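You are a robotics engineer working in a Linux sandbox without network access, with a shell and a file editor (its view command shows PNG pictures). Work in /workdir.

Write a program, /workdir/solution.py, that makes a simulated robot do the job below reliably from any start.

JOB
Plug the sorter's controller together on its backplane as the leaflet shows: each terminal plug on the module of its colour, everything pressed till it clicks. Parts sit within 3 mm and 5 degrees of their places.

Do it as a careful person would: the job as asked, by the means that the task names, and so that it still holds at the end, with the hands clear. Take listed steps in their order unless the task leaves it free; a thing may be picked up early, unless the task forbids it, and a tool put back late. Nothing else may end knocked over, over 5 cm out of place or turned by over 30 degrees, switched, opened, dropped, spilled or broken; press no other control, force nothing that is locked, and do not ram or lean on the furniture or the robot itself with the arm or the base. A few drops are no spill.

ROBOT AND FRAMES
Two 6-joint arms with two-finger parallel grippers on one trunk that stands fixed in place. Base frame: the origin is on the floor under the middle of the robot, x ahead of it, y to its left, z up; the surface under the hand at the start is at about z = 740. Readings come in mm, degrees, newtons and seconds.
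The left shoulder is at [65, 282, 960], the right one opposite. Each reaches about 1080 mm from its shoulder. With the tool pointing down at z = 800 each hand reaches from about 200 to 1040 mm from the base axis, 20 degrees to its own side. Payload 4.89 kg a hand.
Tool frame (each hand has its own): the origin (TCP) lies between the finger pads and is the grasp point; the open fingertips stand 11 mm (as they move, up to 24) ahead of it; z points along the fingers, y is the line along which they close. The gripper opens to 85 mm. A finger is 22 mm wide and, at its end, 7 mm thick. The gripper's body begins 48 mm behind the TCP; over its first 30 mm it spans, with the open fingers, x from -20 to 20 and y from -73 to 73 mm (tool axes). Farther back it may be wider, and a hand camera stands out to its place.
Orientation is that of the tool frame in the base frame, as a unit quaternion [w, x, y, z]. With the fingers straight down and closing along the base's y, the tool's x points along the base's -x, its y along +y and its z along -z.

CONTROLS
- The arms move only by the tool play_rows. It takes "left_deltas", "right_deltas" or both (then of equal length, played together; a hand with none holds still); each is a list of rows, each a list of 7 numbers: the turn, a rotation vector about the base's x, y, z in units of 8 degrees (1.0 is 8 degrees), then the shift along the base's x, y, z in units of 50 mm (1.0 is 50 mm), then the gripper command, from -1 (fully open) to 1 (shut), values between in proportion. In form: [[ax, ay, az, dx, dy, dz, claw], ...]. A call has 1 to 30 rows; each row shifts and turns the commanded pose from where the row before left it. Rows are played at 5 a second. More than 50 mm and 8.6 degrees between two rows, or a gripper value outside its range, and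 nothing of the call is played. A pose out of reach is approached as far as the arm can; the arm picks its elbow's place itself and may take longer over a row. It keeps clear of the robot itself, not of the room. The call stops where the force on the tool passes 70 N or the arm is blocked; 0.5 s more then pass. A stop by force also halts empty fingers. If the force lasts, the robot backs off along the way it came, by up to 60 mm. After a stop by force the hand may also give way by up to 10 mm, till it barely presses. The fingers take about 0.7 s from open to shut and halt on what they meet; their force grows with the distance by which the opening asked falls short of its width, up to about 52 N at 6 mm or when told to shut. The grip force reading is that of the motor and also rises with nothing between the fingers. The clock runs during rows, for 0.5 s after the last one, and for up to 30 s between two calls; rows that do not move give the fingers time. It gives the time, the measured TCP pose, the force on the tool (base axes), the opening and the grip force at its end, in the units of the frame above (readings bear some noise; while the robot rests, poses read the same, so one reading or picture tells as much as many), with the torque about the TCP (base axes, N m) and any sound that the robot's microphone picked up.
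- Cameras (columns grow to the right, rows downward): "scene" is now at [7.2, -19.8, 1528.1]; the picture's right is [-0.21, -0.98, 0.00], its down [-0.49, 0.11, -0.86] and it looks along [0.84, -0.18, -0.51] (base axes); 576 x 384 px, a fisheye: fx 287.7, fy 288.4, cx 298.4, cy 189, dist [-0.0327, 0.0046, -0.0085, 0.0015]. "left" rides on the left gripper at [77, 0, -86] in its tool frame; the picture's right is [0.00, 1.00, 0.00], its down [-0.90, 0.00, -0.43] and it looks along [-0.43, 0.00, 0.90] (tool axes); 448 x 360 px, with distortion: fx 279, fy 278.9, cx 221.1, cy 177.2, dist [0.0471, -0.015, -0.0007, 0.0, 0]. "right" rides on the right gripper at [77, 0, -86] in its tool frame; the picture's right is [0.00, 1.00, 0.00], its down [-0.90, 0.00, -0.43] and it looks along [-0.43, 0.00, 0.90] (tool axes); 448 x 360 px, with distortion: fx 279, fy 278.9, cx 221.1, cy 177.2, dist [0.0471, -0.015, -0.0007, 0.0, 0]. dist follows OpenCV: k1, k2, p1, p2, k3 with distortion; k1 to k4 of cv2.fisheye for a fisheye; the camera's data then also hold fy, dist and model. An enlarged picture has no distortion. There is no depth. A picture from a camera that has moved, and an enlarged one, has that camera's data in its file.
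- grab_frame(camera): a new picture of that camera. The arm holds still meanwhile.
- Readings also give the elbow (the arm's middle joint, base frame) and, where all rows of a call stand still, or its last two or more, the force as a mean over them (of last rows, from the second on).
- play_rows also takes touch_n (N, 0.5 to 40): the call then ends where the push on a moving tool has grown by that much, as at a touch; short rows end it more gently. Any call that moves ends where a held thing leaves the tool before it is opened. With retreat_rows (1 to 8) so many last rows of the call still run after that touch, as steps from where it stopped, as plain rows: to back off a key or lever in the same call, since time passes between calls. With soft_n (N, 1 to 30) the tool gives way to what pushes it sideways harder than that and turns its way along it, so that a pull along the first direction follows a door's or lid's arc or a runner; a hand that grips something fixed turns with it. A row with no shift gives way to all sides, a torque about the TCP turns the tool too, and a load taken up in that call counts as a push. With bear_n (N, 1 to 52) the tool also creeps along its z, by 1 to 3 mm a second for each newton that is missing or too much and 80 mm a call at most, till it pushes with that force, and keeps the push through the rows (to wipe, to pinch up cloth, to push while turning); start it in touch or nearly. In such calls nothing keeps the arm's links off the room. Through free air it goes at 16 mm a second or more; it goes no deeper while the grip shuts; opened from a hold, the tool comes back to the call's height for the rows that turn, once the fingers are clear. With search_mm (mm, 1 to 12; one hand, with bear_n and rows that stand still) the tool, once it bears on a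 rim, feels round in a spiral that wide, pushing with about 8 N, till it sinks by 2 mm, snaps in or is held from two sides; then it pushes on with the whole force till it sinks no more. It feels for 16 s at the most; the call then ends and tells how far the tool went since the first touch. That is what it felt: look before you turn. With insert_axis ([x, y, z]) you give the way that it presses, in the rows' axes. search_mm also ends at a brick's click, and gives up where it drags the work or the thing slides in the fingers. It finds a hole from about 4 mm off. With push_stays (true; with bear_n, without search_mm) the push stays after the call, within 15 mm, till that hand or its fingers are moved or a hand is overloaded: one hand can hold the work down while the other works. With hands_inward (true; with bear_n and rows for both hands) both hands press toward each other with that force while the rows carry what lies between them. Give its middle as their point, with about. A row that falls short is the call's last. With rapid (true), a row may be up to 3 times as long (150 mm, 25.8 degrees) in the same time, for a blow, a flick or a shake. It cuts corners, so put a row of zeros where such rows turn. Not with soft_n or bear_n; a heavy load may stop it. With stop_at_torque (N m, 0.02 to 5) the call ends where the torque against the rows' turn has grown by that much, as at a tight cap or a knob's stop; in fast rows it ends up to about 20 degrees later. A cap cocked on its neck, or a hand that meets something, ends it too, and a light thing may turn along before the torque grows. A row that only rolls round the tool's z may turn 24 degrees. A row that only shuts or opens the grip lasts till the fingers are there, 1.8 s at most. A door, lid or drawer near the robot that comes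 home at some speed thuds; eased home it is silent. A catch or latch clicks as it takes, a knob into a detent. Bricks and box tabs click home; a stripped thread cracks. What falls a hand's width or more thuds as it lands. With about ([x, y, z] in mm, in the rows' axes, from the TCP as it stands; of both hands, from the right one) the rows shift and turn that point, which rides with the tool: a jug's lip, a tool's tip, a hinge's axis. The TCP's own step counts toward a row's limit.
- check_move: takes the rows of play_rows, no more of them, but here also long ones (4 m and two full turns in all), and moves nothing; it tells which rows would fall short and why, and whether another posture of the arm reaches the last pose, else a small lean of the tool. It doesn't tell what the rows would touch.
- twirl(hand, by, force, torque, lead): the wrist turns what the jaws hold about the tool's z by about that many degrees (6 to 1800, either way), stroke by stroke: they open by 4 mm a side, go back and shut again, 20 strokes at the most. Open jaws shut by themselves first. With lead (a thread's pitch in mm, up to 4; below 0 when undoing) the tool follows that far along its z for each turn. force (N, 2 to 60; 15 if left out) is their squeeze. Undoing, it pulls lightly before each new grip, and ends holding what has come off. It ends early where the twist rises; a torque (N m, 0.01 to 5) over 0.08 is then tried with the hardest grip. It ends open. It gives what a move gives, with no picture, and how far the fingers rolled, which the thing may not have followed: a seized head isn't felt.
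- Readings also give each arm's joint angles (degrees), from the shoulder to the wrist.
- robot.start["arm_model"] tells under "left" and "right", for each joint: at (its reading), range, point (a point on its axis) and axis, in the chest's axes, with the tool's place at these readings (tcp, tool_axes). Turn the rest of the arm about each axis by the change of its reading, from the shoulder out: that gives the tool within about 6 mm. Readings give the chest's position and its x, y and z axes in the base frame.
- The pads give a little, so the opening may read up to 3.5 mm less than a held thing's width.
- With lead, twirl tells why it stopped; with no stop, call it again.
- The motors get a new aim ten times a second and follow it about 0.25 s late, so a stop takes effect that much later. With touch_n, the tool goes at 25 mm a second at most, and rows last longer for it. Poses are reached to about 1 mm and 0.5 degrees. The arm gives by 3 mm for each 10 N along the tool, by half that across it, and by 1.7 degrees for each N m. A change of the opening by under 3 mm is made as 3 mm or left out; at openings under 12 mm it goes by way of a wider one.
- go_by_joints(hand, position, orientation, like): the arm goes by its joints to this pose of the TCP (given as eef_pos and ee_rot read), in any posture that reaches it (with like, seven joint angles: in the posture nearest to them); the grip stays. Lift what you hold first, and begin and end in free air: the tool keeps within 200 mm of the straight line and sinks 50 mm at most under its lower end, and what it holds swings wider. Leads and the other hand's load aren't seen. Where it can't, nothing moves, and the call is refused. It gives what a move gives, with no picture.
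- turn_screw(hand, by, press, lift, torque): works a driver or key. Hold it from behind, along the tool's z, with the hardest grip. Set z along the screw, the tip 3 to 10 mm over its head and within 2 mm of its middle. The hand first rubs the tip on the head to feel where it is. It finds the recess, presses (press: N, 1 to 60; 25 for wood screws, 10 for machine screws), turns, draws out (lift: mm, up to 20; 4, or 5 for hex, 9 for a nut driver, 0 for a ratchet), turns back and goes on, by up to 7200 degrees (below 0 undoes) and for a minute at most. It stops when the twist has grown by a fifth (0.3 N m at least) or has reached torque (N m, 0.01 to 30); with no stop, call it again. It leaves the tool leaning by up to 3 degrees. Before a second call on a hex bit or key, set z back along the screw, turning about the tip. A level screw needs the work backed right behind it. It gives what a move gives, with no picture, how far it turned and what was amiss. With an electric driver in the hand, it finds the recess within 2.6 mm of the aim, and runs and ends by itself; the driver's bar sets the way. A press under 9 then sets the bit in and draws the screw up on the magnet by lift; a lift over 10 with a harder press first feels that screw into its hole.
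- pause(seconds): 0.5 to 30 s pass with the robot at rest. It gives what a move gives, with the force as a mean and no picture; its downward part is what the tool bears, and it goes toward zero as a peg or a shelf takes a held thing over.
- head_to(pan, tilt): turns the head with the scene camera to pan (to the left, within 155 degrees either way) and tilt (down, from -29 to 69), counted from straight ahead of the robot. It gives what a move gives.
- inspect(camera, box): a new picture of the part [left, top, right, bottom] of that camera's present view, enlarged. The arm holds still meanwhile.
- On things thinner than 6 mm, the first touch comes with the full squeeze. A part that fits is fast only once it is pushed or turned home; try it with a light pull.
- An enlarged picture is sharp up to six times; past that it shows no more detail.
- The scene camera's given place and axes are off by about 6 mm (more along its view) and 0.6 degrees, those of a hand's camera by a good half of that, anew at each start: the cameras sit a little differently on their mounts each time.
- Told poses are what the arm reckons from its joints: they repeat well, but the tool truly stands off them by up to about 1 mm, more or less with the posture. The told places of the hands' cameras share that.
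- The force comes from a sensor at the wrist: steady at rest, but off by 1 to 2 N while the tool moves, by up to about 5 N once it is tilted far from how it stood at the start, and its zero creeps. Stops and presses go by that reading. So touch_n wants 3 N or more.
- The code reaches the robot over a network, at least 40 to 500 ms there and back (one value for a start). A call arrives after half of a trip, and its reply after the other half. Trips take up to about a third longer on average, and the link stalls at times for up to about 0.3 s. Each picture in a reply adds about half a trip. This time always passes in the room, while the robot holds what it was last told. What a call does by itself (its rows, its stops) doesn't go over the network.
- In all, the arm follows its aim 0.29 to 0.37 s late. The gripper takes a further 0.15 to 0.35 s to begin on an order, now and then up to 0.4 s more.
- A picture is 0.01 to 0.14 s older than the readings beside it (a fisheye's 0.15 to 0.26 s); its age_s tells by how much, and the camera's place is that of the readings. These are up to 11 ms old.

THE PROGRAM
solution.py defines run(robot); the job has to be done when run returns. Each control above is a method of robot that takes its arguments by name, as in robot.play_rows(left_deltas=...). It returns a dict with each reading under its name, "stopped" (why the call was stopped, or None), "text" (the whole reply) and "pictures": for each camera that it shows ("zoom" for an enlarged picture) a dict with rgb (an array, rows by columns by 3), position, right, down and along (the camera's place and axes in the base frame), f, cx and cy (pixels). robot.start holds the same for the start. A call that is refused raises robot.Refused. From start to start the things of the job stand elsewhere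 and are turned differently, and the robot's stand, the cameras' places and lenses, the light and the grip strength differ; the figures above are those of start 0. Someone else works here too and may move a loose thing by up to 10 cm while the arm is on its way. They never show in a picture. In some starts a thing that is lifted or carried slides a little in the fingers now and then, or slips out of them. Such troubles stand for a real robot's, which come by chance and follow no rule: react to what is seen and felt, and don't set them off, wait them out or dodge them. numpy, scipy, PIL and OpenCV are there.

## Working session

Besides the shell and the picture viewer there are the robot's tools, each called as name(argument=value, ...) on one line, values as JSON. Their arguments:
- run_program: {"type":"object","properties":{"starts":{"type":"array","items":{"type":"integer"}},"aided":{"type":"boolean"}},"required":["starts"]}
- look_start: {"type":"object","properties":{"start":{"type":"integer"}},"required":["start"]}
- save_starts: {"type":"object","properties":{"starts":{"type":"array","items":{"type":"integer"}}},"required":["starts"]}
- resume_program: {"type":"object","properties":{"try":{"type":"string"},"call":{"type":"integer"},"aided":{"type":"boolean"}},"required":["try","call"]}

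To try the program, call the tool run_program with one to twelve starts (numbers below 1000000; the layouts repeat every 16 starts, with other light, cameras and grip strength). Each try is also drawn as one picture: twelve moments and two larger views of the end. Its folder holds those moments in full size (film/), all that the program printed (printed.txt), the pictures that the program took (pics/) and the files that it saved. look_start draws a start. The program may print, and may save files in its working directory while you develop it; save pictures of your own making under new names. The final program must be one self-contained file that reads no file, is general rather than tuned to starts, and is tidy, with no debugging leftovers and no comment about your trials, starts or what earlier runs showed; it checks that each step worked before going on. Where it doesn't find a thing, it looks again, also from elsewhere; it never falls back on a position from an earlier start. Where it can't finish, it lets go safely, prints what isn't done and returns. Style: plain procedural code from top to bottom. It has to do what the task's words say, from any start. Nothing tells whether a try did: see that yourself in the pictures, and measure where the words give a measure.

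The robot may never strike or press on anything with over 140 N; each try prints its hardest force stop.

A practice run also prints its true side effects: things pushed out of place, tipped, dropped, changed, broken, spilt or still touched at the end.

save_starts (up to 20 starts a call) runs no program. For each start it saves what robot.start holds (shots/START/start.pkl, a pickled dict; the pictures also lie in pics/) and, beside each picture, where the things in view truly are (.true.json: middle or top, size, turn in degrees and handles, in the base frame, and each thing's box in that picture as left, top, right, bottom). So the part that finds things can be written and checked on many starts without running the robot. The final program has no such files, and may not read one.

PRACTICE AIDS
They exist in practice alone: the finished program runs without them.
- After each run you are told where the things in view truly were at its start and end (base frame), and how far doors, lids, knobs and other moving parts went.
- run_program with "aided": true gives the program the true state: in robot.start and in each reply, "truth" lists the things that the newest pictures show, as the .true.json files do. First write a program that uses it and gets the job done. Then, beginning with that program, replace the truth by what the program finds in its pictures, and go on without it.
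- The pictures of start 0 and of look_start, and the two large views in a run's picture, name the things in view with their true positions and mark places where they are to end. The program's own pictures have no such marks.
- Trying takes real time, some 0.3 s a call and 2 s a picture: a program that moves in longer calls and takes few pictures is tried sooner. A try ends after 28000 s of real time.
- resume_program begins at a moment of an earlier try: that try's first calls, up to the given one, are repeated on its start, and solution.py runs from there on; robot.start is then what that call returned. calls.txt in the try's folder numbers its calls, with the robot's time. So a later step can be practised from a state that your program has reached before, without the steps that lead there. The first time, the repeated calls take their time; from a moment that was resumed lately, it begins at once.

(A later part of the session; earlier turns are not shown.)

run_program(starts=[6,9,11,12,13,15,25,18], aided=true)

```text
start 6: the program ran to its end; ended at 3106 s after 1407 calls; force stops 1, the hardest at 70 N; side effects: none; picture: runs/013_start6/film.png
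truly, at the start (base frame, mm): grey power module middle [653.0, 42.0, 765.0], turned -174.0 degrees; teal processor module middle [835.0, -514.0, 763.0], turned 110.0 degrees; blue input module middle [961.0, -265.0, 755.0], turned -162.0 degrees; red output module middle [949.0, -445.0, 755.0], turned -14.0 degrees; green analogue module middle [791.0, 202.0, 755.0], turned 102.0 degrees; yellow safety module middle [745.0, 344.0, 755.0], turned 130.0 degrees; black bus end module middle [929.0, 257.0, 750.0], turned -153.0 degrees; grey terminal plug middle [620.0, -243.0, 747.0], turned 148.0 degrees; blue terminal plug middle [747.0, -223.0, 747.0], turned 60.0 degrees; red terminal plug middle [690.0, -395.0, 747.0], turned -41.0 degrees; green terminal plug middle [838.0, -345.0, 747.0], turned -100.0 degrees; yellow terminal plug middle [846.0, -283.0, 747.0], turned 5.0 degrees; orange relay middle [961.0, 149.0, 751.0], turned -119.0 degrees; white timer relay middle [721.0, 89.0, 751.0], turned -96.0 degrees; orange relay middle [854.0, 415.0, 751.0], turned 86.0 degrees; orange relay middle [988.0, 44.0, 751.0], turned -163.0 degrees
truly, at the end (base frame, mm): grey power module middle [892.0, 48.0, 791.0], turned -90.0 degrees; teal processor module middle [892.0, -2.0, 787.0], turned -90.0 degrees; blue input module middle [892.0, -41.0, 791.0], turned -90.0 degrees; red output module middle [892.0, -73.0, 791.0], turned -90.0 degrees; green analogue module middle [892.0, -104.0, 791.0], turned -90.0 degrees; yellow safety module middle [892.0, -136.0, 791.0], turned -90.0 degrees; black bus end module middle [892.0, -163.0, 787.0], turned -90.0 degrees; blue terminal plug middle [899.0, -41.0, 828.0], turned -90.0 degrees; red terminal plug middle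 [899.0, -73.0, 828.0], turned -90.0 degrees; green terminal plug middle [899.0, -104.0, 828.0], turned -90.0 degrees; yellow terminal plug middle [899.0, -136.0, 828.0], turned -90.0 degrees; orange relay middle [668.0, 25.0, 761.0], turned -94.0 degrees; white timer relay middle [806.0, -24.0, 784.0], turned -90.0 degrees; orange relay middle [806.0, -76.0, 784.0], turned -90.0 degrees; orange relay middle [837.0, 25.0, 778.0], turned -90.0 degrees
GAVE UP orange relay: stopped in row 4 (left hand): the force on the tool changed by as much as was asked; the commanded pose now lies on the row's line, as far along as the tool got
GAVE UP orange relay: it is nowhere to be seen
Not fitted: orange relay, orange relay
17 troubles

start 9: the program ran to its end; ended at 4452 s after 1590 calls; force stops 0; side effects: none; picture: runs/013_start9/film.png
truly, at the start (base frame, mm): grey power module middle [853.0, 243.0, 765.0], turned 26.0 degrees; teal processor module middle [812.0, -204.0, 763.0], turned -2.0 degrees; blue input module middle [934.0, -342.0, 755.0], turned 78.0 degrees; red output module middle [670.0, 41.0, 755.0], turned -75.0 degrees; green analogue module middle [844.0, 387.0, 755.0], turned -17.0 degrees; yellow safety module middle [736.0, 130.0, 755.0], turned 85.0 degrees; black bus end module middle [635.0, 148.0, 750.0], turned -57.0 degrees; grey terminal plug middle [725.0, -42.0, 747.0], turned 40.0 degrees; blue terminal plug middle [790.0, -430.0, 747.0], turned 125.0 degrees; red terminal plug middle [857.0, -350.0, 747.0], turned 19.0 degrees; green terminal plug middle [996.0, -135.0, 747.0], turned 127.0 degrees; yellow terminal plug middle [725.0, -280.0, 747.0], turned 109.0 degrees; orange relay middle [702.0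, 253.0, 751.0], turned 59.0 degrees; white timer relay middle [1065.0, 455.0, 751.0], turned 173.0 degrees; orange relay middle [996.0, 114.0, 751.0], turned -6.0 degrees; orange relay middle [754.0, 341.0, 751.0], turned 167.0 degrees
truly, at the end (base frame, mm): grey power module middle [892.0, 98.0, 790.0], turned -90.0 degrees; teal processor module middle [892.0, 48.0, 787.0], turned -90.0 degrees; blue input module middle [892.0, 9.0, 791.0], turned -90.0 degrees; red output module middle [892.0, -23.0, 791.0], turned -90.0 degrees; green analogue module middle [892.0, -54.0, 791.0], turned -90.0 degrees; yellow safety module middle [892.0, -86.0, 791.0], turned -89.0 degrees; black bus end module middle [893.0, -113.0, 788.0], turned -90.0 degrees; red terminal plug middle [899.0, -23.0, 828.0], turned -90.0 degrees; green terminal plug middle [899.0, -54.0, 828.0], turned -90.0 degrees; yellow terminal plug middle [899.0, -88.0, 831.0], turned -89.0 degrees; orange relay middle [806.0, 78.0, 784.0], turned -90.0 degrees; white timer relay middle [1065.0, 455.0, 751.0], turned 173.0 degrees; orange relay middle [806.0, -78.0, 784.0], turned -90.0 degrees; orange relay middle [806.0, -26.0, 784.0], turned -90.0 degrees
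GAVE UP white relay: it is nowhere to be seen
GAVE UP white relay: it is nowhere to be seen
Not fitted: white relay
11 troubles

start 11: the program ran to its end; ended at 3338 s after 1434 calls; force stops 0; side effects: none; picture: runs/013_start11/film.png
truly, at the start (base frame, mm): grey power module middle [813.0, 191.0, 765.0], turned -2.0 degrees; teal processor module middle [992.0, -189.0, 763.0], turned -152.0 degrees; blue input module middle [752.0, -501.0, 755.0], turned 130.0 degrees; red output module middle [883.0, -435.0, 755.0], turned 141.0 degrees; green analogue module middle [877.0, 334.0, 755.0], turned -7.0 degrees; yellow safety module middle [888.0, 448.0, 755.0], turned 71.0 degrees; black bus end module middle [753.0, 379.0, 750.0], turned 97.0 degrees; grey terminal plug middle [735.0, -143.0, 747.0], turned 26.0 degrees; blue terminal plug middle [1002.0, -277.0, 747.0], turned -171.0 degrees; red terminal plug middle [801.0, -336.0, 747.0], turned -20.0 degrees; green terminal plug middle [817.0, -231.0, 747.0], turned -51.0 degrees; yellow terminal plug middle [617.0, -364.0, 747.0], turned 85.0 degrees; orange relay middle [720.0, 72.0, 751.0], turned -91.0 degrees; white timer relay middle [695.0, -45.0, 751.0], turned 167.0 degrees; orange relay middle [740.0, 292.0, 751.0], turned -69.0 degrees; orange relay middle [968.0, 446.0, 751.0], turned -136.0 degrees
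truly, at the end (base frame, mm): grey power module middle [892.0, 98.0, 791.0], turned -90.0 degrees; teal processor module middle [892.0, 48.0, 787.0], turned -90.0 degrees; blue input module middle [892.0, 9.0, 791.0], turned -90.0 degrees; red output module middle [892.0, -23.0, 791.0], turned -90.0 degrees; green analogue module middle [892.0, -54.0, 791.0], turned -90.0 degrees; yellow safety module middle [892.0, -86.0, 791.0], turned -90.0 degrees; black bus end module middle [892.0, -113.0, 787.0], turned -90.0 degrees; red terminal plug middle [899.0, -23.0, 828.0], turned -90.0 degrees; green terminal plug middle [899.0, -55.0, 829.0], turned -90.0 degrees; yellow terminal plug middle [899.0, -86.0, 828.0], turned -90.0 degrees; orange relay middle [806.0, 78.0, 784.0], turned -90.0 degrees; white timer relay middle [806.0, 26.0, 784.0], turned -90.0 degrees; orange relay middle [808.0, -59.0, 779.0], turned -90.0 degrees; orange relay middle [806.0, -26.0, 784.0], turned -90.0 degrees
GAVE UP orange relay: it is nowhere to be seen
Not fitted: orange relay
15 troubles

start 12: the program ran to its end; ended at 4749 s after 2021 calls; force stops 1, the hardest at 99 N; side effects: none; picture: runs/013_start12/film.png
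truly, at the start (base frame, mm): grey power module middle [1034.0, 321.0, 765.0], turned -138.0 degrees; teal processor module middle [848.0, -483.0, 763.0], turned -12.0 degrees; blue input module middle [873.0, -374.0, 755.0], turned 41.0 degrees; red output module middle [681.0, -310.0, 755.0], turned -69.0 degrees; green analogue module middle [876.0, 198.0, 755.0], turned 13.0 degrees; yellow safety module middle [921.0, 287.0, 755.0], turned 80.0 degrees; black bus end module middle [807.0, 336.0, 750.0], turned -145.0 degrees; grey terminal plug middle [624.0, -404.0, 747.0], turned 2.0 degrees; blue terminal plug middle [795.0, -176.0, 747.0], turned 59.0 degrees; red terminal plug middle [781.0, -519.0, 747.0], turned -167.0 degrees; green terminal plug middle [930.0, -452.0, 747.0], turned 26.0 degrees; yellow terminal plug middle [747.0, 15.0, 747.0], turned 65.0 degrees; orange relay middle [849.0, 486.0, 751.0], turned 33.0 degrees; white timer relay middle [915.0, 437.0, 751.0], turned -17.0 degrees; orange relay middle [685.0, 159.0, 751.0], turned 31.0 degrees; orange relay middle [647.0, 278.0, 751.0], turned 150.0 degrees
truly, at the end (base frame, mm): grey power module middle [893.0, 98.0, 791.0], turned -89.0 degrees; teal processor module middle [893.0, 48.0, 788.0], turned -91.0 degrees; blue input module middle [892.0, 8.0, 791.0], turned -90.0 degrees; red output module middle [892.0, -23.0, 791.0], turned -90.0 degrees; green analogue module middle [892.0, -55.0, 791.0], turned -90.0 degrees; yellow safety module middle [893.0, -86.0, 791.0], turned -90.0 degrees; black bus end module middle [892.0, -113.0, 787.0], turned -90.0 degrees; blue terminal plug middle [899.0, 8.0, 828.0], turned -90.0 degrees; red terminal plug middle [899.0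, -23.0, 828.0], turned -90.0 degrees; green terminal plug middle [899.0, -55.0, 828.0], turned -90.0 degrees; yellow terminal plug middle [901.0, -86.0, 829.0], turned -90.0 degrees; orange relay middle [795.0, 59.0, 781.0], turned 90.0 degrees; white timer relay middle [806.0, 26.0, 784.0], turned -90.0 degrees; orange relay middle [834.0, 58.0, 777.0], turned 107.0 degrees; orange relay middle [832.0, 112.0, 765.0], turned 37.0 degrees
GAVE UP grey plug: it is nowhere to be seen
GAVE UP orange relay: the fingers did not get round it
GAVE UP orange relay: it is nowhere to be seen
GAVE UP orange relay: it is nowhere to be seen
Not fitted: grey plug, orange relay, orange relay, orange relay
28 troubles

start 13: the program ran to its end; ended at 4710 s after 1749 calls; force stops 0; side effects: none; picture: runs/013_start13/film.png
truly, at the start (base frame, mm): grey power module middle [875.0, 196.0, 765.0], turned 149.0 degrees; teal processor module middle [751.0, -308.0, 763.0], turned -99.0 degrees; blue input module middle [737.0, -578.0, 755.0], turned -54.0 degrees; red output module middle [724.0, -419.0, 755.0], turned -168.0 degrees; green analogue module middle [997.0, 375.0, 755.0], turned -9.0 degrees; yellow safety module middle [742.0, 73.0, 755.0], turned -80.0 degrees; black bus end module middle [1025.0, 220.0, 750.0], turned -166.0 degrees; grey terminal plug middle [871.0, -587.0, 747.0], turned 67.0 degrees; blue terminal plug middle [840.0, -530.0, 747.0], turned -57.0 degrees; red terminal plug middle [726.0, -152.0, 747.0], turned -158.0 degrees; green terminal plug middle [691.0, -57.0, 747.0], turned -1.0 degrees; yellow terminal plug middle [866.0, -340.0, 747.0], turned -23.0 degrees; orange relay middle [783.0, 147.0, 751.0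], turned -21.0 degrees; white timer relay middle [859.0, 67.0, 751.0], turned -169.0 degrees; orange relay middle [603.0, 123.0, 751.0], turned -4.0 degrees; orange relay middle [822.0, 289.0, 751.0], turned 173.0 degrees
truly, at the end (base frame, mm): grey power module middle [892.0, -2.0, 791.0], turned -90.0 degrees; teal processor module middle [892.0, -52.0, 787.0], turned -90.0 degrees; blue input module middle [892.0, -92.0, 791.0], turned -89.0 degrees; red output module middle [892.0, -123.0, 791.0], turned -90.0 degrees; green analogue module middle [892.0, -155.0, 791.0], turned -90.0 degrees; yellow safety module middle [892.0, -186.0, 791.0], turned -89.0 degrees; black bus end module middle [892.0, -213.0, 787.0], turned -90.0 degrees; grey terminal plug middle [900.0, -2.0, 829.0], turned -90.0 degrees; blue terminal plug middle [899.0, -93.0, 830.0], turned -89.0 degrees; red terminal plug middle [899.0, -123.0, 828.0], turned -90.0 degrees; green terminal plug middle [899.0, -155.0, 828.0], turned -90.0 degrees; yellow terminal plug middle [899.0, -186.0, 828.0], turned -90.0 degrees; orange relay middle [806.0, -22.0, 784.0], turned -90.0 degrees; white timer relay middle [806.0, -74.0, 784.0], turned -90.0 degrees; orange relay middle [806.0, -126.0, 784.0], turned -90.0 degrees; orange relay middle [806.0, -178.0, 784.0], turned -90.0 degrees
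All parts are fitted and have clicked home.
18 troubles

start 15: the program ran to its end; ended at 3445 s after 1398 calls; force stops 0; side effects: none; picture: runs/013_start15/film.png
truly, at the start (base frame, mm): grey power module middle [830.0, 449.0, 765.0], turned -23.0 degrees; teal processor module middle [888.0, -439.0, 763.0], turned 106.0 degrees; blue input module middle [891.0, -265.0, 755.0], turned 43.0 degrees; red output module middle [636.0, -247.0, 755.0], turned 156.0 degrees; green analogue module middle [973.0, 243.0, 755.0], turned -20.0 degrees; yellow safety module middle [995.0, 133.0, 755.0], turned -56.0 degrees; black bus end module middle [619.0, 131.0, 750.0], turned -174.0 degrees; grey terminal plug middle [663.0, -42.0, 747.0], turned -77.0 degrees; blue terminal plug middle [982.0, -326.0, 747.0], turned 28.0 degrees; red terminal plug middle [795.0, -171.0, 747.0], turned -123.0 degrees; green terminal plug middle [695.0, -147.0, 747.0], turned -117.0 degrees; yellow terminal plug middle [801.0, -327.0, 747.0], turned -180.0 degrees; orange relay middle [876.0, 338.0, 751.0], turned -132.0 degrees; white timer relay middle [986.0, 50.0, 751.0], turned -131.0 degrees; orange relay middle [829.0, 208.0, 751.0], turned -41.0 degrees; orange relay middle [726.0, 97.0, 751.0], turned -2.0 degrees
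truly, at the end (base frame, mm): grey power module middle [892.0, 98.0, 791.0], turned -90.0 degrees; teal processor module middle [892.0, 48.0, 787.0], turned -90.0 degrees; blue input module middle [892.0, 9.0, 791.0], turned -90.0 degrees; red output module middle [892.0, -23.0, 791.0], turned -90.0 degrees; green analogue module middle [892.0, -55.0, 791.0], turned -90.0 degrees; yellow safety module middle [892.0, -86.0, 791.0], turned -90.0 degrees; black bus end module middle [892.0, -113.0, 787.0], turned -90.0 degrees; grey terminal plug middle [899.0, 98.0, 828.0], turned -90.0 degrees; blue terminal plug middle [899.0, 9.0, 828.0], turned -90.0 degrees; red terminal plug middle [899.0, -23.0, 828.0], turned -90.0 degrees; green terminal plug middle [899.0, -54.0, 828.0], turned -90.0 degrees; yellow terminal plug middle [899.0, -85.0, 828.0], turned -90.0 degrees; orange relay middle [806.0, -78.0, 784.0], turned -90.0 degrees; white timer relay middle [806.0, 26.0, 784.0], turned -90.0 degrees; orange relay middle [806.0, 78.0, 784.0], turned -90.0 degrees; orange relay middle [806.0, -26.0, 784.0], turned -90.0 degrees
All parts are fitted and have clicked home.
8 troubles

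start 25: the program ran to its end; ended at 2937 s after 1247 calls; force stops 1, the hardest at 73 N; side effects: none; picture: runs/013_start25/film.png
truly, at the start (base frame, mm): grey power module middle [853.0, 243.0, 765.0], turned 26.0 degrees; teal processor module middle [812.0, -204.0, 763.0], turned -2.0 degrees; blue input module middle [934.0, -342.0, 755.0], turned 78.0 degrees; red output module middle [670.0, 41.0, 755.0], turned -75.0 degrees; green analogue module middle [844.0, 387.0, 755.0], turned -17.0 degrees; yellow safety module middle [736.0, 130.0, 755.0], turned 85.0 degrees; black bus end module middle [635.0, 148.0, 750.0], turned -57.0 degrees; grey terminal plug middle [725.0, -42.0, 747.0], turned 40.0 degrees; blue terminal plug middle [790.0, -430.0, 747.0], turned 125.0 degrees; red terminal plug middle [857.0, -350.0, 747.0], turned 19.0 degrees; green terminal plug middle [996.0, -135.0, 747.0], turned 127.0 degrees; yellow terminal plug middle [725.0, -280.0, 747.0], turned 109.0 degrees; orange relay middle [702.0, 253.0, 751.0], turned 59.0 degrees; white timer relay middle [1065.0, 455.0, 751.0], turned 173.0 degrees; orange relay middle [996.0, 114.0, 751.0], turned -6.0 degrees; orange relay middle [754.0, 341.0, 751.0], turned 167.0 degrees
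truly, at the end (base frame, mm): grey power module middle [892.0, 98.0, 790.0], turned -91.0 degrees; teal processor module middle [892.0, 48.0, 787.0], turned -91.0 degrees; blue input module middle [892.0, 8.0, 791.0], turned -90.0 degrees; red output module middle [892.0, -23.0, 791.0], turned -90.0 degrees; green analogue module middle [892.0, -55.0, 791.0], turned -90.0 degrees; yellow safety module middle [892.0, -86.0, 791.0], turned -90.0 degrees; black bus end module middle [892.0, -113.0, 787.0], turned -90.0 degrees; red terminal plug middle [899.0, -23.0, 828.0], turned -90.0 degrees; green terminal plug middle [899.0, -55.0, 828.0], turned -90.0 degrees; yellow terminal plug middle [900.0, -86.0, 828.0], turned -90.0 degrees; orange relay middle [806.0, -26.0, 784.0], turned -90.0 degrees; white timer relay middle [806.0, 26.0, 784.0], turned -90.0 degrees; orange relay middle [806.0, -78.0, 784.0], turned -90.0 degrees; orange relay middle [806.0, 78.0, 784.0], turned -90.0 degrees
All parts are fitted and have clicked home.
8 troubles

start 18: the program ran to its end; ended at 3817 s after 1631 calls; force stops 1, the hardest at 70 N; side effects: none; picture: runs/013_start18/film.png
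truly, at the start (base frame, mm): grey power module middle [831.0, 158.0, 765.0], turned -10.0 degrees; teal processor module middle [715.0, -130.0, 763.0], turned 34.0 degrees; blue input module middle [917.0, -382.0, 755.0], turned 72.0 degrees; red output module middle [726.0, -316.0, 755.0], turned -56.0 degrees; green analogue module middle [1062.0, 311.0, 755.0], turned 24.0 degrees; yellow safety module middle [775.0, 376.0, 755.0], turned 29.0 degrees; black bus end module middle [821.0, 430.0, 750.0], turned -108.0 degrees; grey terminal plug middle [826.0, -314.0, 747.0], turned -65.0 degrees; blue terminal plug middle [632.0, -383.0, 747.0], turned 111.0 degrees; red terminal plug middle [831.0, -527.0, 747.0], turned -69.0 degrees; green terminal plug middle [819.0, -245.0, 747.0], turned -96.0 degrees; yellow terminal plug middle [728.0, -405.0, 747.0], turned 157.0 degrees; orange relay middle [589.0, 70.0, 751.0], turned 175.0 degrees; white timer relay middle [692.0, -36.0, 751.0], turned -57.0 degrees; orange relay middle [861.0, 309.0, 751.0], turned 154.0 degrees; orange relay middle [936.0, 141.0, 751.0], turned -119.0 degrees
truly, at the end (base frame, mm): grey power module middle [892.0, 48.0, 791.0], turned -91.0 degrees; teal processor module middle [892.0, -2.0, 787.0], turned -90.0 degrees; blue input module middle [892.0, -41.0, 791.0], turned -90.0 degrees; red output module middle [892.0, -73.0, 791.0], turned -90.0 degrees; green analogue module middle [892.0, -105.0, 791.0], turned -90.0 degrees; yellow safety module middle [892.0, -136.0, 791.0], turned -90.0 degrees; black bus end module middle [892.0, -163.0, 787.0], turned -90.0 degrees; blue terminal plug middle [899.0, -40.0, 828.0], turned -90.0 degrees; red terminal plug middle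 [899.0, -73.0, 828.0], turned -90.0 degrees; green terminal plug middle [899.0, -105.0, 828.0], turned -90.0 degrees; yellow terminal plug middle [899.0, -136.0, 828.0], turned -90.0 degrees; orange relay middle [806.0, -128.0, 784.0], turned -90.0 degrees; white timer relay middle [806.0, -24.0, 784.0], turned -90.0 degrees; orange relay middle [806.0, 28.0, 784.0], turned -90.0 degrees; orange relay middle [806.0, -76.0, 784.0], turned -90.0 degrees
All parts are fitted and have clicked home.
13 troubles
```

```bash
cd /workdir; wc -l src/*.py; ls runs | tail -30; cat src/00_head.py src/10_geom.py src/20_shapes.py src/25_models.py
```

```text
   50 src/00_head.py
   61 src/10_geom.py
   75 src/20_shapes.py
   66 src/25_models.py
  161 src/30_fit.py
  309 src/40_find.py
  214 src/50_arm.py
  309 src/60_look.py
  162 src/70_plan.py
  239 src/80_do.py
   53 src/90_run.py
 1699 total
006_start0
007_start10
007_start14
007_start4
007_start5
007_start7
007_start8
008_start0
008_start4
008_start9
010_start1
010_start14
010_start18
010_start3
010_start32
010_start5
011_start1
011_start14
011_start32
011_start5
012_start2
012_start7
013_start11
013_start12
013_start13
013_start15
013_start18
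013_start25
013_start6
013_start9
"""Plugs the sorter's controller together on its backplane, in the leaflet's order.

The head camera finds the backplane and the loose parts; the hand cameras are calibrated
on the backplane and measure each part before it is taken. A part that lies on its side is
stood up on the bench, taken again from above, set on its place and pressed till it clicks.

Lengths are in mm, angles in degrees, poses are 4 x 4 matrices in the base frame. The own axes
of the backplane and of every part, as fitted: x along the row of modules, y to the back, z up.
"""
from contextlib import suppress
from copy import copy
from functools import lru_cache
from itertools import product, tee

import cv2
import numpy as np
from numpy.lib.stride_tricks import sliding_window_view
from numpy.linalg import inv, norm
from scipy import ndimage
from scipy.optimize import least_squares
from scipy.spatial.transform import Rotation

# What the leaflet shows: modules (colour, width, place along the row), plugs, relays.
MODULES = [("grey", 50, -97.8), ("teal", 46, -48.2), ("blue", 30, -8.6), ("red", 30, 23.0),
           ("green", 30, 54.6), ("yellow", 30, 86.2), ("black", 20, 112.8)]
PLUGS = ["grey", "blue", "red", "green", "yellow"]
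RELAYS = [("orange", -78), ("white", -26), ("orange", 26), ("orange", 78)]
LEAFLET_LEAN = 28.0             # the leaflet's stand leans back at least this much

BOARD_LEVEL = 18.0              # modules sit this far above the bench
SOCKET_ROW, SOCKET_LEVEL = -86.0, 22.8
HEADER_SEAT = (0.0, 6.8, 57.8)  # where a plug's nose ends up, in its module's axes
ENGAGEMENT = 7.5                # how far every part slides onto its connector

BENCH_COLOUR = np.array([165, 190, 212], np.float32)      # pictures are balanced to this
USUAL_BALANCE = np.array([0.96, 1.0, 1.05], np.float32)    # for where the bench is overexposed
HUES = {"teal": 187, "blue": 219, "red": 357, "green": 142, "yellow": 49, "orange": 22}

SIDE = {"left": 1, "right": -1}
FULL_OPENING = 85.0
ARM_GIVE = (0.22, 0.22, 0.42)   # mm of travel that add a newton, along the tool's axes
CRUISING_HEIGHT = 60.0          # empty hands cross the bench at least this high
CARRYING_HEIGHT = 32.0          # parts are carried at least this high
STANDOFF = 60.0                 # a hand comes in straight from this far off a grip


class Trouble(Exception):
    """A step did not work."""


# ---------------------------------------------------------------- geometry

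X, Y, Z = np.eye(3)
AXES = X, Y, Z, -X, -Y, -Z


def turn(degrees):
    """Rotation matrix of a rotation vector in degrees."""
    return cv2.Rodrigues(np.radians(np.asarray(degrees, float)))[0]


def turn_of(matrix):
    """Rotation vector, in degrees, of a rotation matrix."""
    return np.degrees(Rotation.from_matrix(matrix[:3, :3]).as_rotvec())


def frame(origin=(0, 0, 0), axes=np.eye(3)):
    """A pose as a 4 x 4 matrix."""
    pose = np.eye(4)
    pose[:3, :3] = axes
    pose[:3, 3] = origin
    return pose


def carried(pose, points):
    """Points given in a pose's own axes, expressed in the outer ones."""
    return np.asarray(points, float) @ pose[:3, :3].T + pose[:3, 3]


def shifted(pose, step):
    return frame(step) @ pose


def nudged(pose, change):
    """The pose shifted by change[:3] and turned about its origin by change[3:]."""
    return frame(pose[:3, 3] + change[:3], turn(change[3:]) @ pose[:3, :3])


def apart(one, other):
    """Distance and angle between two poses."""
    return norm(one[:3, 3] - other[:3, 3]), norm(turn_of(inv(one) @ other))


def unit(vectors):
    return vectors / (norm(vectors, axis=-1, keepdims=True) + 1e-12)


def nearest_axis(vector):
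    k = np.argmax(abs(vector))
    return np.sign(vector[k]) * np.eye(3)[k]


def aligning(one, other):
    """The smallest rotation that takes one direction into another, less than 90 degrees off."""
    return turn(unit(np.cross(one, other)) * np.degrees(np.arcsin(norm(np.cross(one, other)))))


def heading(vector):
    return np.degrees(np.arctan2(vector[1], vector[0]))


# ------------------------------------------------------------------ shapes

def ring(width, depth, z, front=0.0, back=0.0, x=0.0, y=0.0):
    """A level rectangle with its front and back corners cut off."""
    a, b = width / 2, depth / 2
    outline = [(-a + front, -b), (a - front, -b), (a, -b + front), (a, b - back),
               (a - back, b), (-a + back, b), (-a, b - back), (-a, -b + front)]
    return np.array([(x + u, y + v, z) for u, v in outline])


def cap(outline, paint):
    """The flat face inside a ring, as quadrilaterals."""
    return [(outline[list(quad)], paint) for quad in ((0, 1, 2, 7), (7, 2, 3, 6), (6, 3, 4, 5))]


def loft(rings, paint, top_paint=None):
    """The skin over a stack of rings, closed at both ends."""
    faces = cap(rings[0][::-1], paint) + cap(rings[-1], top_paint or paint)
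    for low, high in zip(rings, rings[1:]):
        faces += [(np.array([low[i - 1], low[i], high[i], high[i - 1]]), paint) for i in range(8)]
    return faces


def block(width, depth, bottom, top, bevel, paint, x=0.0, y=0.0):
    """A box with bevelled edges."""
    inner = width - 2 * bevel, depth - 2 * bevel
    return loft([ring(*inner, bottom, 0, 0, x, y), ring(width, depth, bottom + bevel, bevel, bevel, x, y),
                 ring(width, depth, top - bevel, bevel, bevel, x, y), ring(*inner, top, 0, 0, x, y)], paint)


def patch(width, depth, x, y, z, paint):
    return cap(ring(width, depth, z, 0, 0, x, y), paint)


def disc(diameter, x, y, z, paint):
    return cap(ring(diameter, diameter, z, 0.293 * diameter, 0.293 * diameter, x, y), paint)


def moved(faces, pose):
    return [(carried(pose, quad), paint) for quad, paint in faces]


def bounds(faces):
    """The middle and the half size of the box around some faces."""
    corners = np.vstack([quad for quad, _ in faces])
    return (corners.min(0) + corners.max(0)) / 2, np.ptp(corners, axis=0) / 2


def build(colour, *pieces):
    """A model: its quadrilaterals, grouped into flat surfaces, their edges, and a box round each piece."""
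    faces = [face for piece in pieces for face in piece]
    quads = np.array([quad for quad, _ in faces])
    areas = np.cross(quads[:, 2] - quads[:, 0], quads[:, 3] - quads[:, 1])
    real = np.flatnonzero(norm(areas, axis=1) > 1e-6)
    normals = unit(areas)
    surfaces, surface, edges = {}, [], {}
    for k in real:
        plane = (faces[k][1], *normals[k].round(2), round(normals[k] @ quads[k, 0], 2))
        surface.append(surfaces.setdefault(plane, len(surfaces)))
        for i in range(4):
            ends = tuple(sorted(map(tuple, quads[k, [i - 1, i]].round(3))))
            edges.setdefault(ends, []).append(surface[-1])
    edges = np.array([ends for ends, sides in edges.items() if len(set(sides)) == len(sides)])
    middle, half = bounds(faces)
    return {"quads": quads[real], "normals": normals[real], "surface": np.array(surface),
            "paint": [plane[0] for plane in surfaces], "colour": colour,
            "edges": edges[norm(edges[:, 0] - edges[:, 1], axis=1) > 1.6],
            "middle": middle, "half": half, "boxes": [bounds(piece) for piece in pieces]}


def lattice(model, count, inset):
    """Points spread evenly through a model's box, so many along each side."""
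    return model["middle"] + np.array(list(product(np.linspace(-1, 1, count), repeat=3))) * (model["half"] - inset)


def module_model(colour, width):
    front, back = frame(axes=turn(90 * X)), frame(axes=turn(180 * Z) @ turn(90 * X))
    label = min(31, max(14, width - 8))
    faces = block(width, 58, 0, 8.8, 0, "dark") + block(width, 58, 8.8, 57.8, 1.2, "body")
    faces += cap(ring(11, 32, -0.05, 3.5)[::-1], "hole")
    faces += patch(label, 9, 0, -21.5, 58, "bright") + moved(patch(label, 11, 0, 45.7, 29.2, "bright"), front)
    for row, side in product(range(5), (front, back)):
        faces += moved(patch(width - 8, 1.3, 0, 16.3 + 4 * row, 29.2, "vent"), side)
    if colour == "teal":
        faces += patch(35, 22, 0, 3, 58, "dark")
        faces += [face for x in (-12.6, -4.2, 4.2, 12.6) for face in disc(5.4, x, 21.2, 58.6, "dark")]
    header = loft([ring(18.5, 36, 0), ring(18.5, 36, 6.9), ring(15.6, 32.7, 6.9, 4.2),
                   ring(13.3, 30.3, 5.7, 3.5), ring(13.3, 30.3, 0.1, 3.5)], "dark", "hole")
    return build(colour, faces, moved(header, frame(HEADER_SEAT))) if colour in PLUGS else build(colour, faces)


def keyed_foot(width, depth, cut, paint):
    return loft([ring(width - 2.1, depth - 2.1, 0, cut - 0.6), ring(width, depth, 1, cut),
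                 ring(width, depth, 7.45, cut)], paint)


def plug_model(colour):
    faces = keyed_foot(13, 30, 3.5, "body") + block(15, 32, 7.45, 24, 0.8, "body")
    for y in (-11.4, -3.8, 3.8, 11.4):
        faces += disc(4.75, 3.15, y, 24.15, "screw") + patch(4.4, 4.4, -3.4, y, 24.1, "dark")
    return build(colour, faces)


def relay_model(colour):
    return build(colour, keyed_foot(19, 25, 4, "dark") + block(22, 28, 7.45, 41.95, 1.4, "body")
                 + block(7, 4.9, 41.95, 42.4, 0, "blue", y=6.6))


@lru_cache(maxsize=None)
def backplane_model():
    wall = loft([ring(259.7, 5.5, 9.01, y=32.2), ring(259.7, 5.5, 23.2, y=32.2), ring(259.7, 3, 29.7, y=33.45)], "dark")
    pieces = [loft([ring(297, 173, z, 2.5, 2.5, y=-35.5) for z in (0, 9)], "bright"),
              block(222, 33, 9.01, 13, 0, "metal", y=SOCKET_ROW - 0.5),
              block(259.7, 58.8, 9.01, 17.8, 0, "dark") + patch(247.8, 38.1, 0, 0, 18.05, "body"),
              wall, moved(wall, frame(axes=turn(180 * Z)))]
    connector = loft([ring(9.05, 30, 18, 3), ring(9.05, 30, 24.5, 3), ring(6.45, 27.4, 25.8, 2.2)], "dark")
    pieces += [moved(connector, frame((x, 0, 0))) for _, _, x in MODULES]
    base = block(27.6, 51.5, 13, 22.7, 0.5, "dark")
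    base += [face for x, y in product((-8, 0, 8), (-22, 22)) for face in disc(4.6, x, y, 23.4, "screw")]
    socket = loft([ring(27.1, 34.2, 22.7), ring(27.1, 34.2, 29.75), ring(21.85, 27.8, 29.75, 4.8),
                   ring(19.35, 25.3, 28.5, 4.05), ring(19.35, 25.3, 23, 4.05)], "dark", "metal")
    pieces += [moved(piece, frame((x, SOCKET_ROW, 0))) for _, x in RELAYS for piece in (base, socket)]
    return build("green", *pieces)


def fingertip(opening):
    """How far the fingertips stand ahead of the TCP at an opening."""
    return np.sqrt(57 ** 2 - (opening / 2 - 5.3) ** 2) - 32.7


@lru_cache(maxsize=None)
def fingers_model(opening):
    tip, gap = fingertip(opening), opening / 2
    pad = loft([ring(width, 7.5, tip - back, y=gap + 3.75) for width, back in
                ((22, 37.5), (22, 4), (19.6, 1.2), (14, 0))], "dark")
    finger = pad + block(15, 6, tip - 37.5, tip - 7, 0, "dark", y=gap + 10.5)
    finger += block(30, 30, tip - 60, tip - 38.5, 0, "dark", y=gap + 16)
    model = build("dark", finger, moved(finger, frame(axes=turn(180 * Z))))
    return {**model, "edges": model["edges"][model["edges"][..., 2].min(1) > tip - 38]}
```

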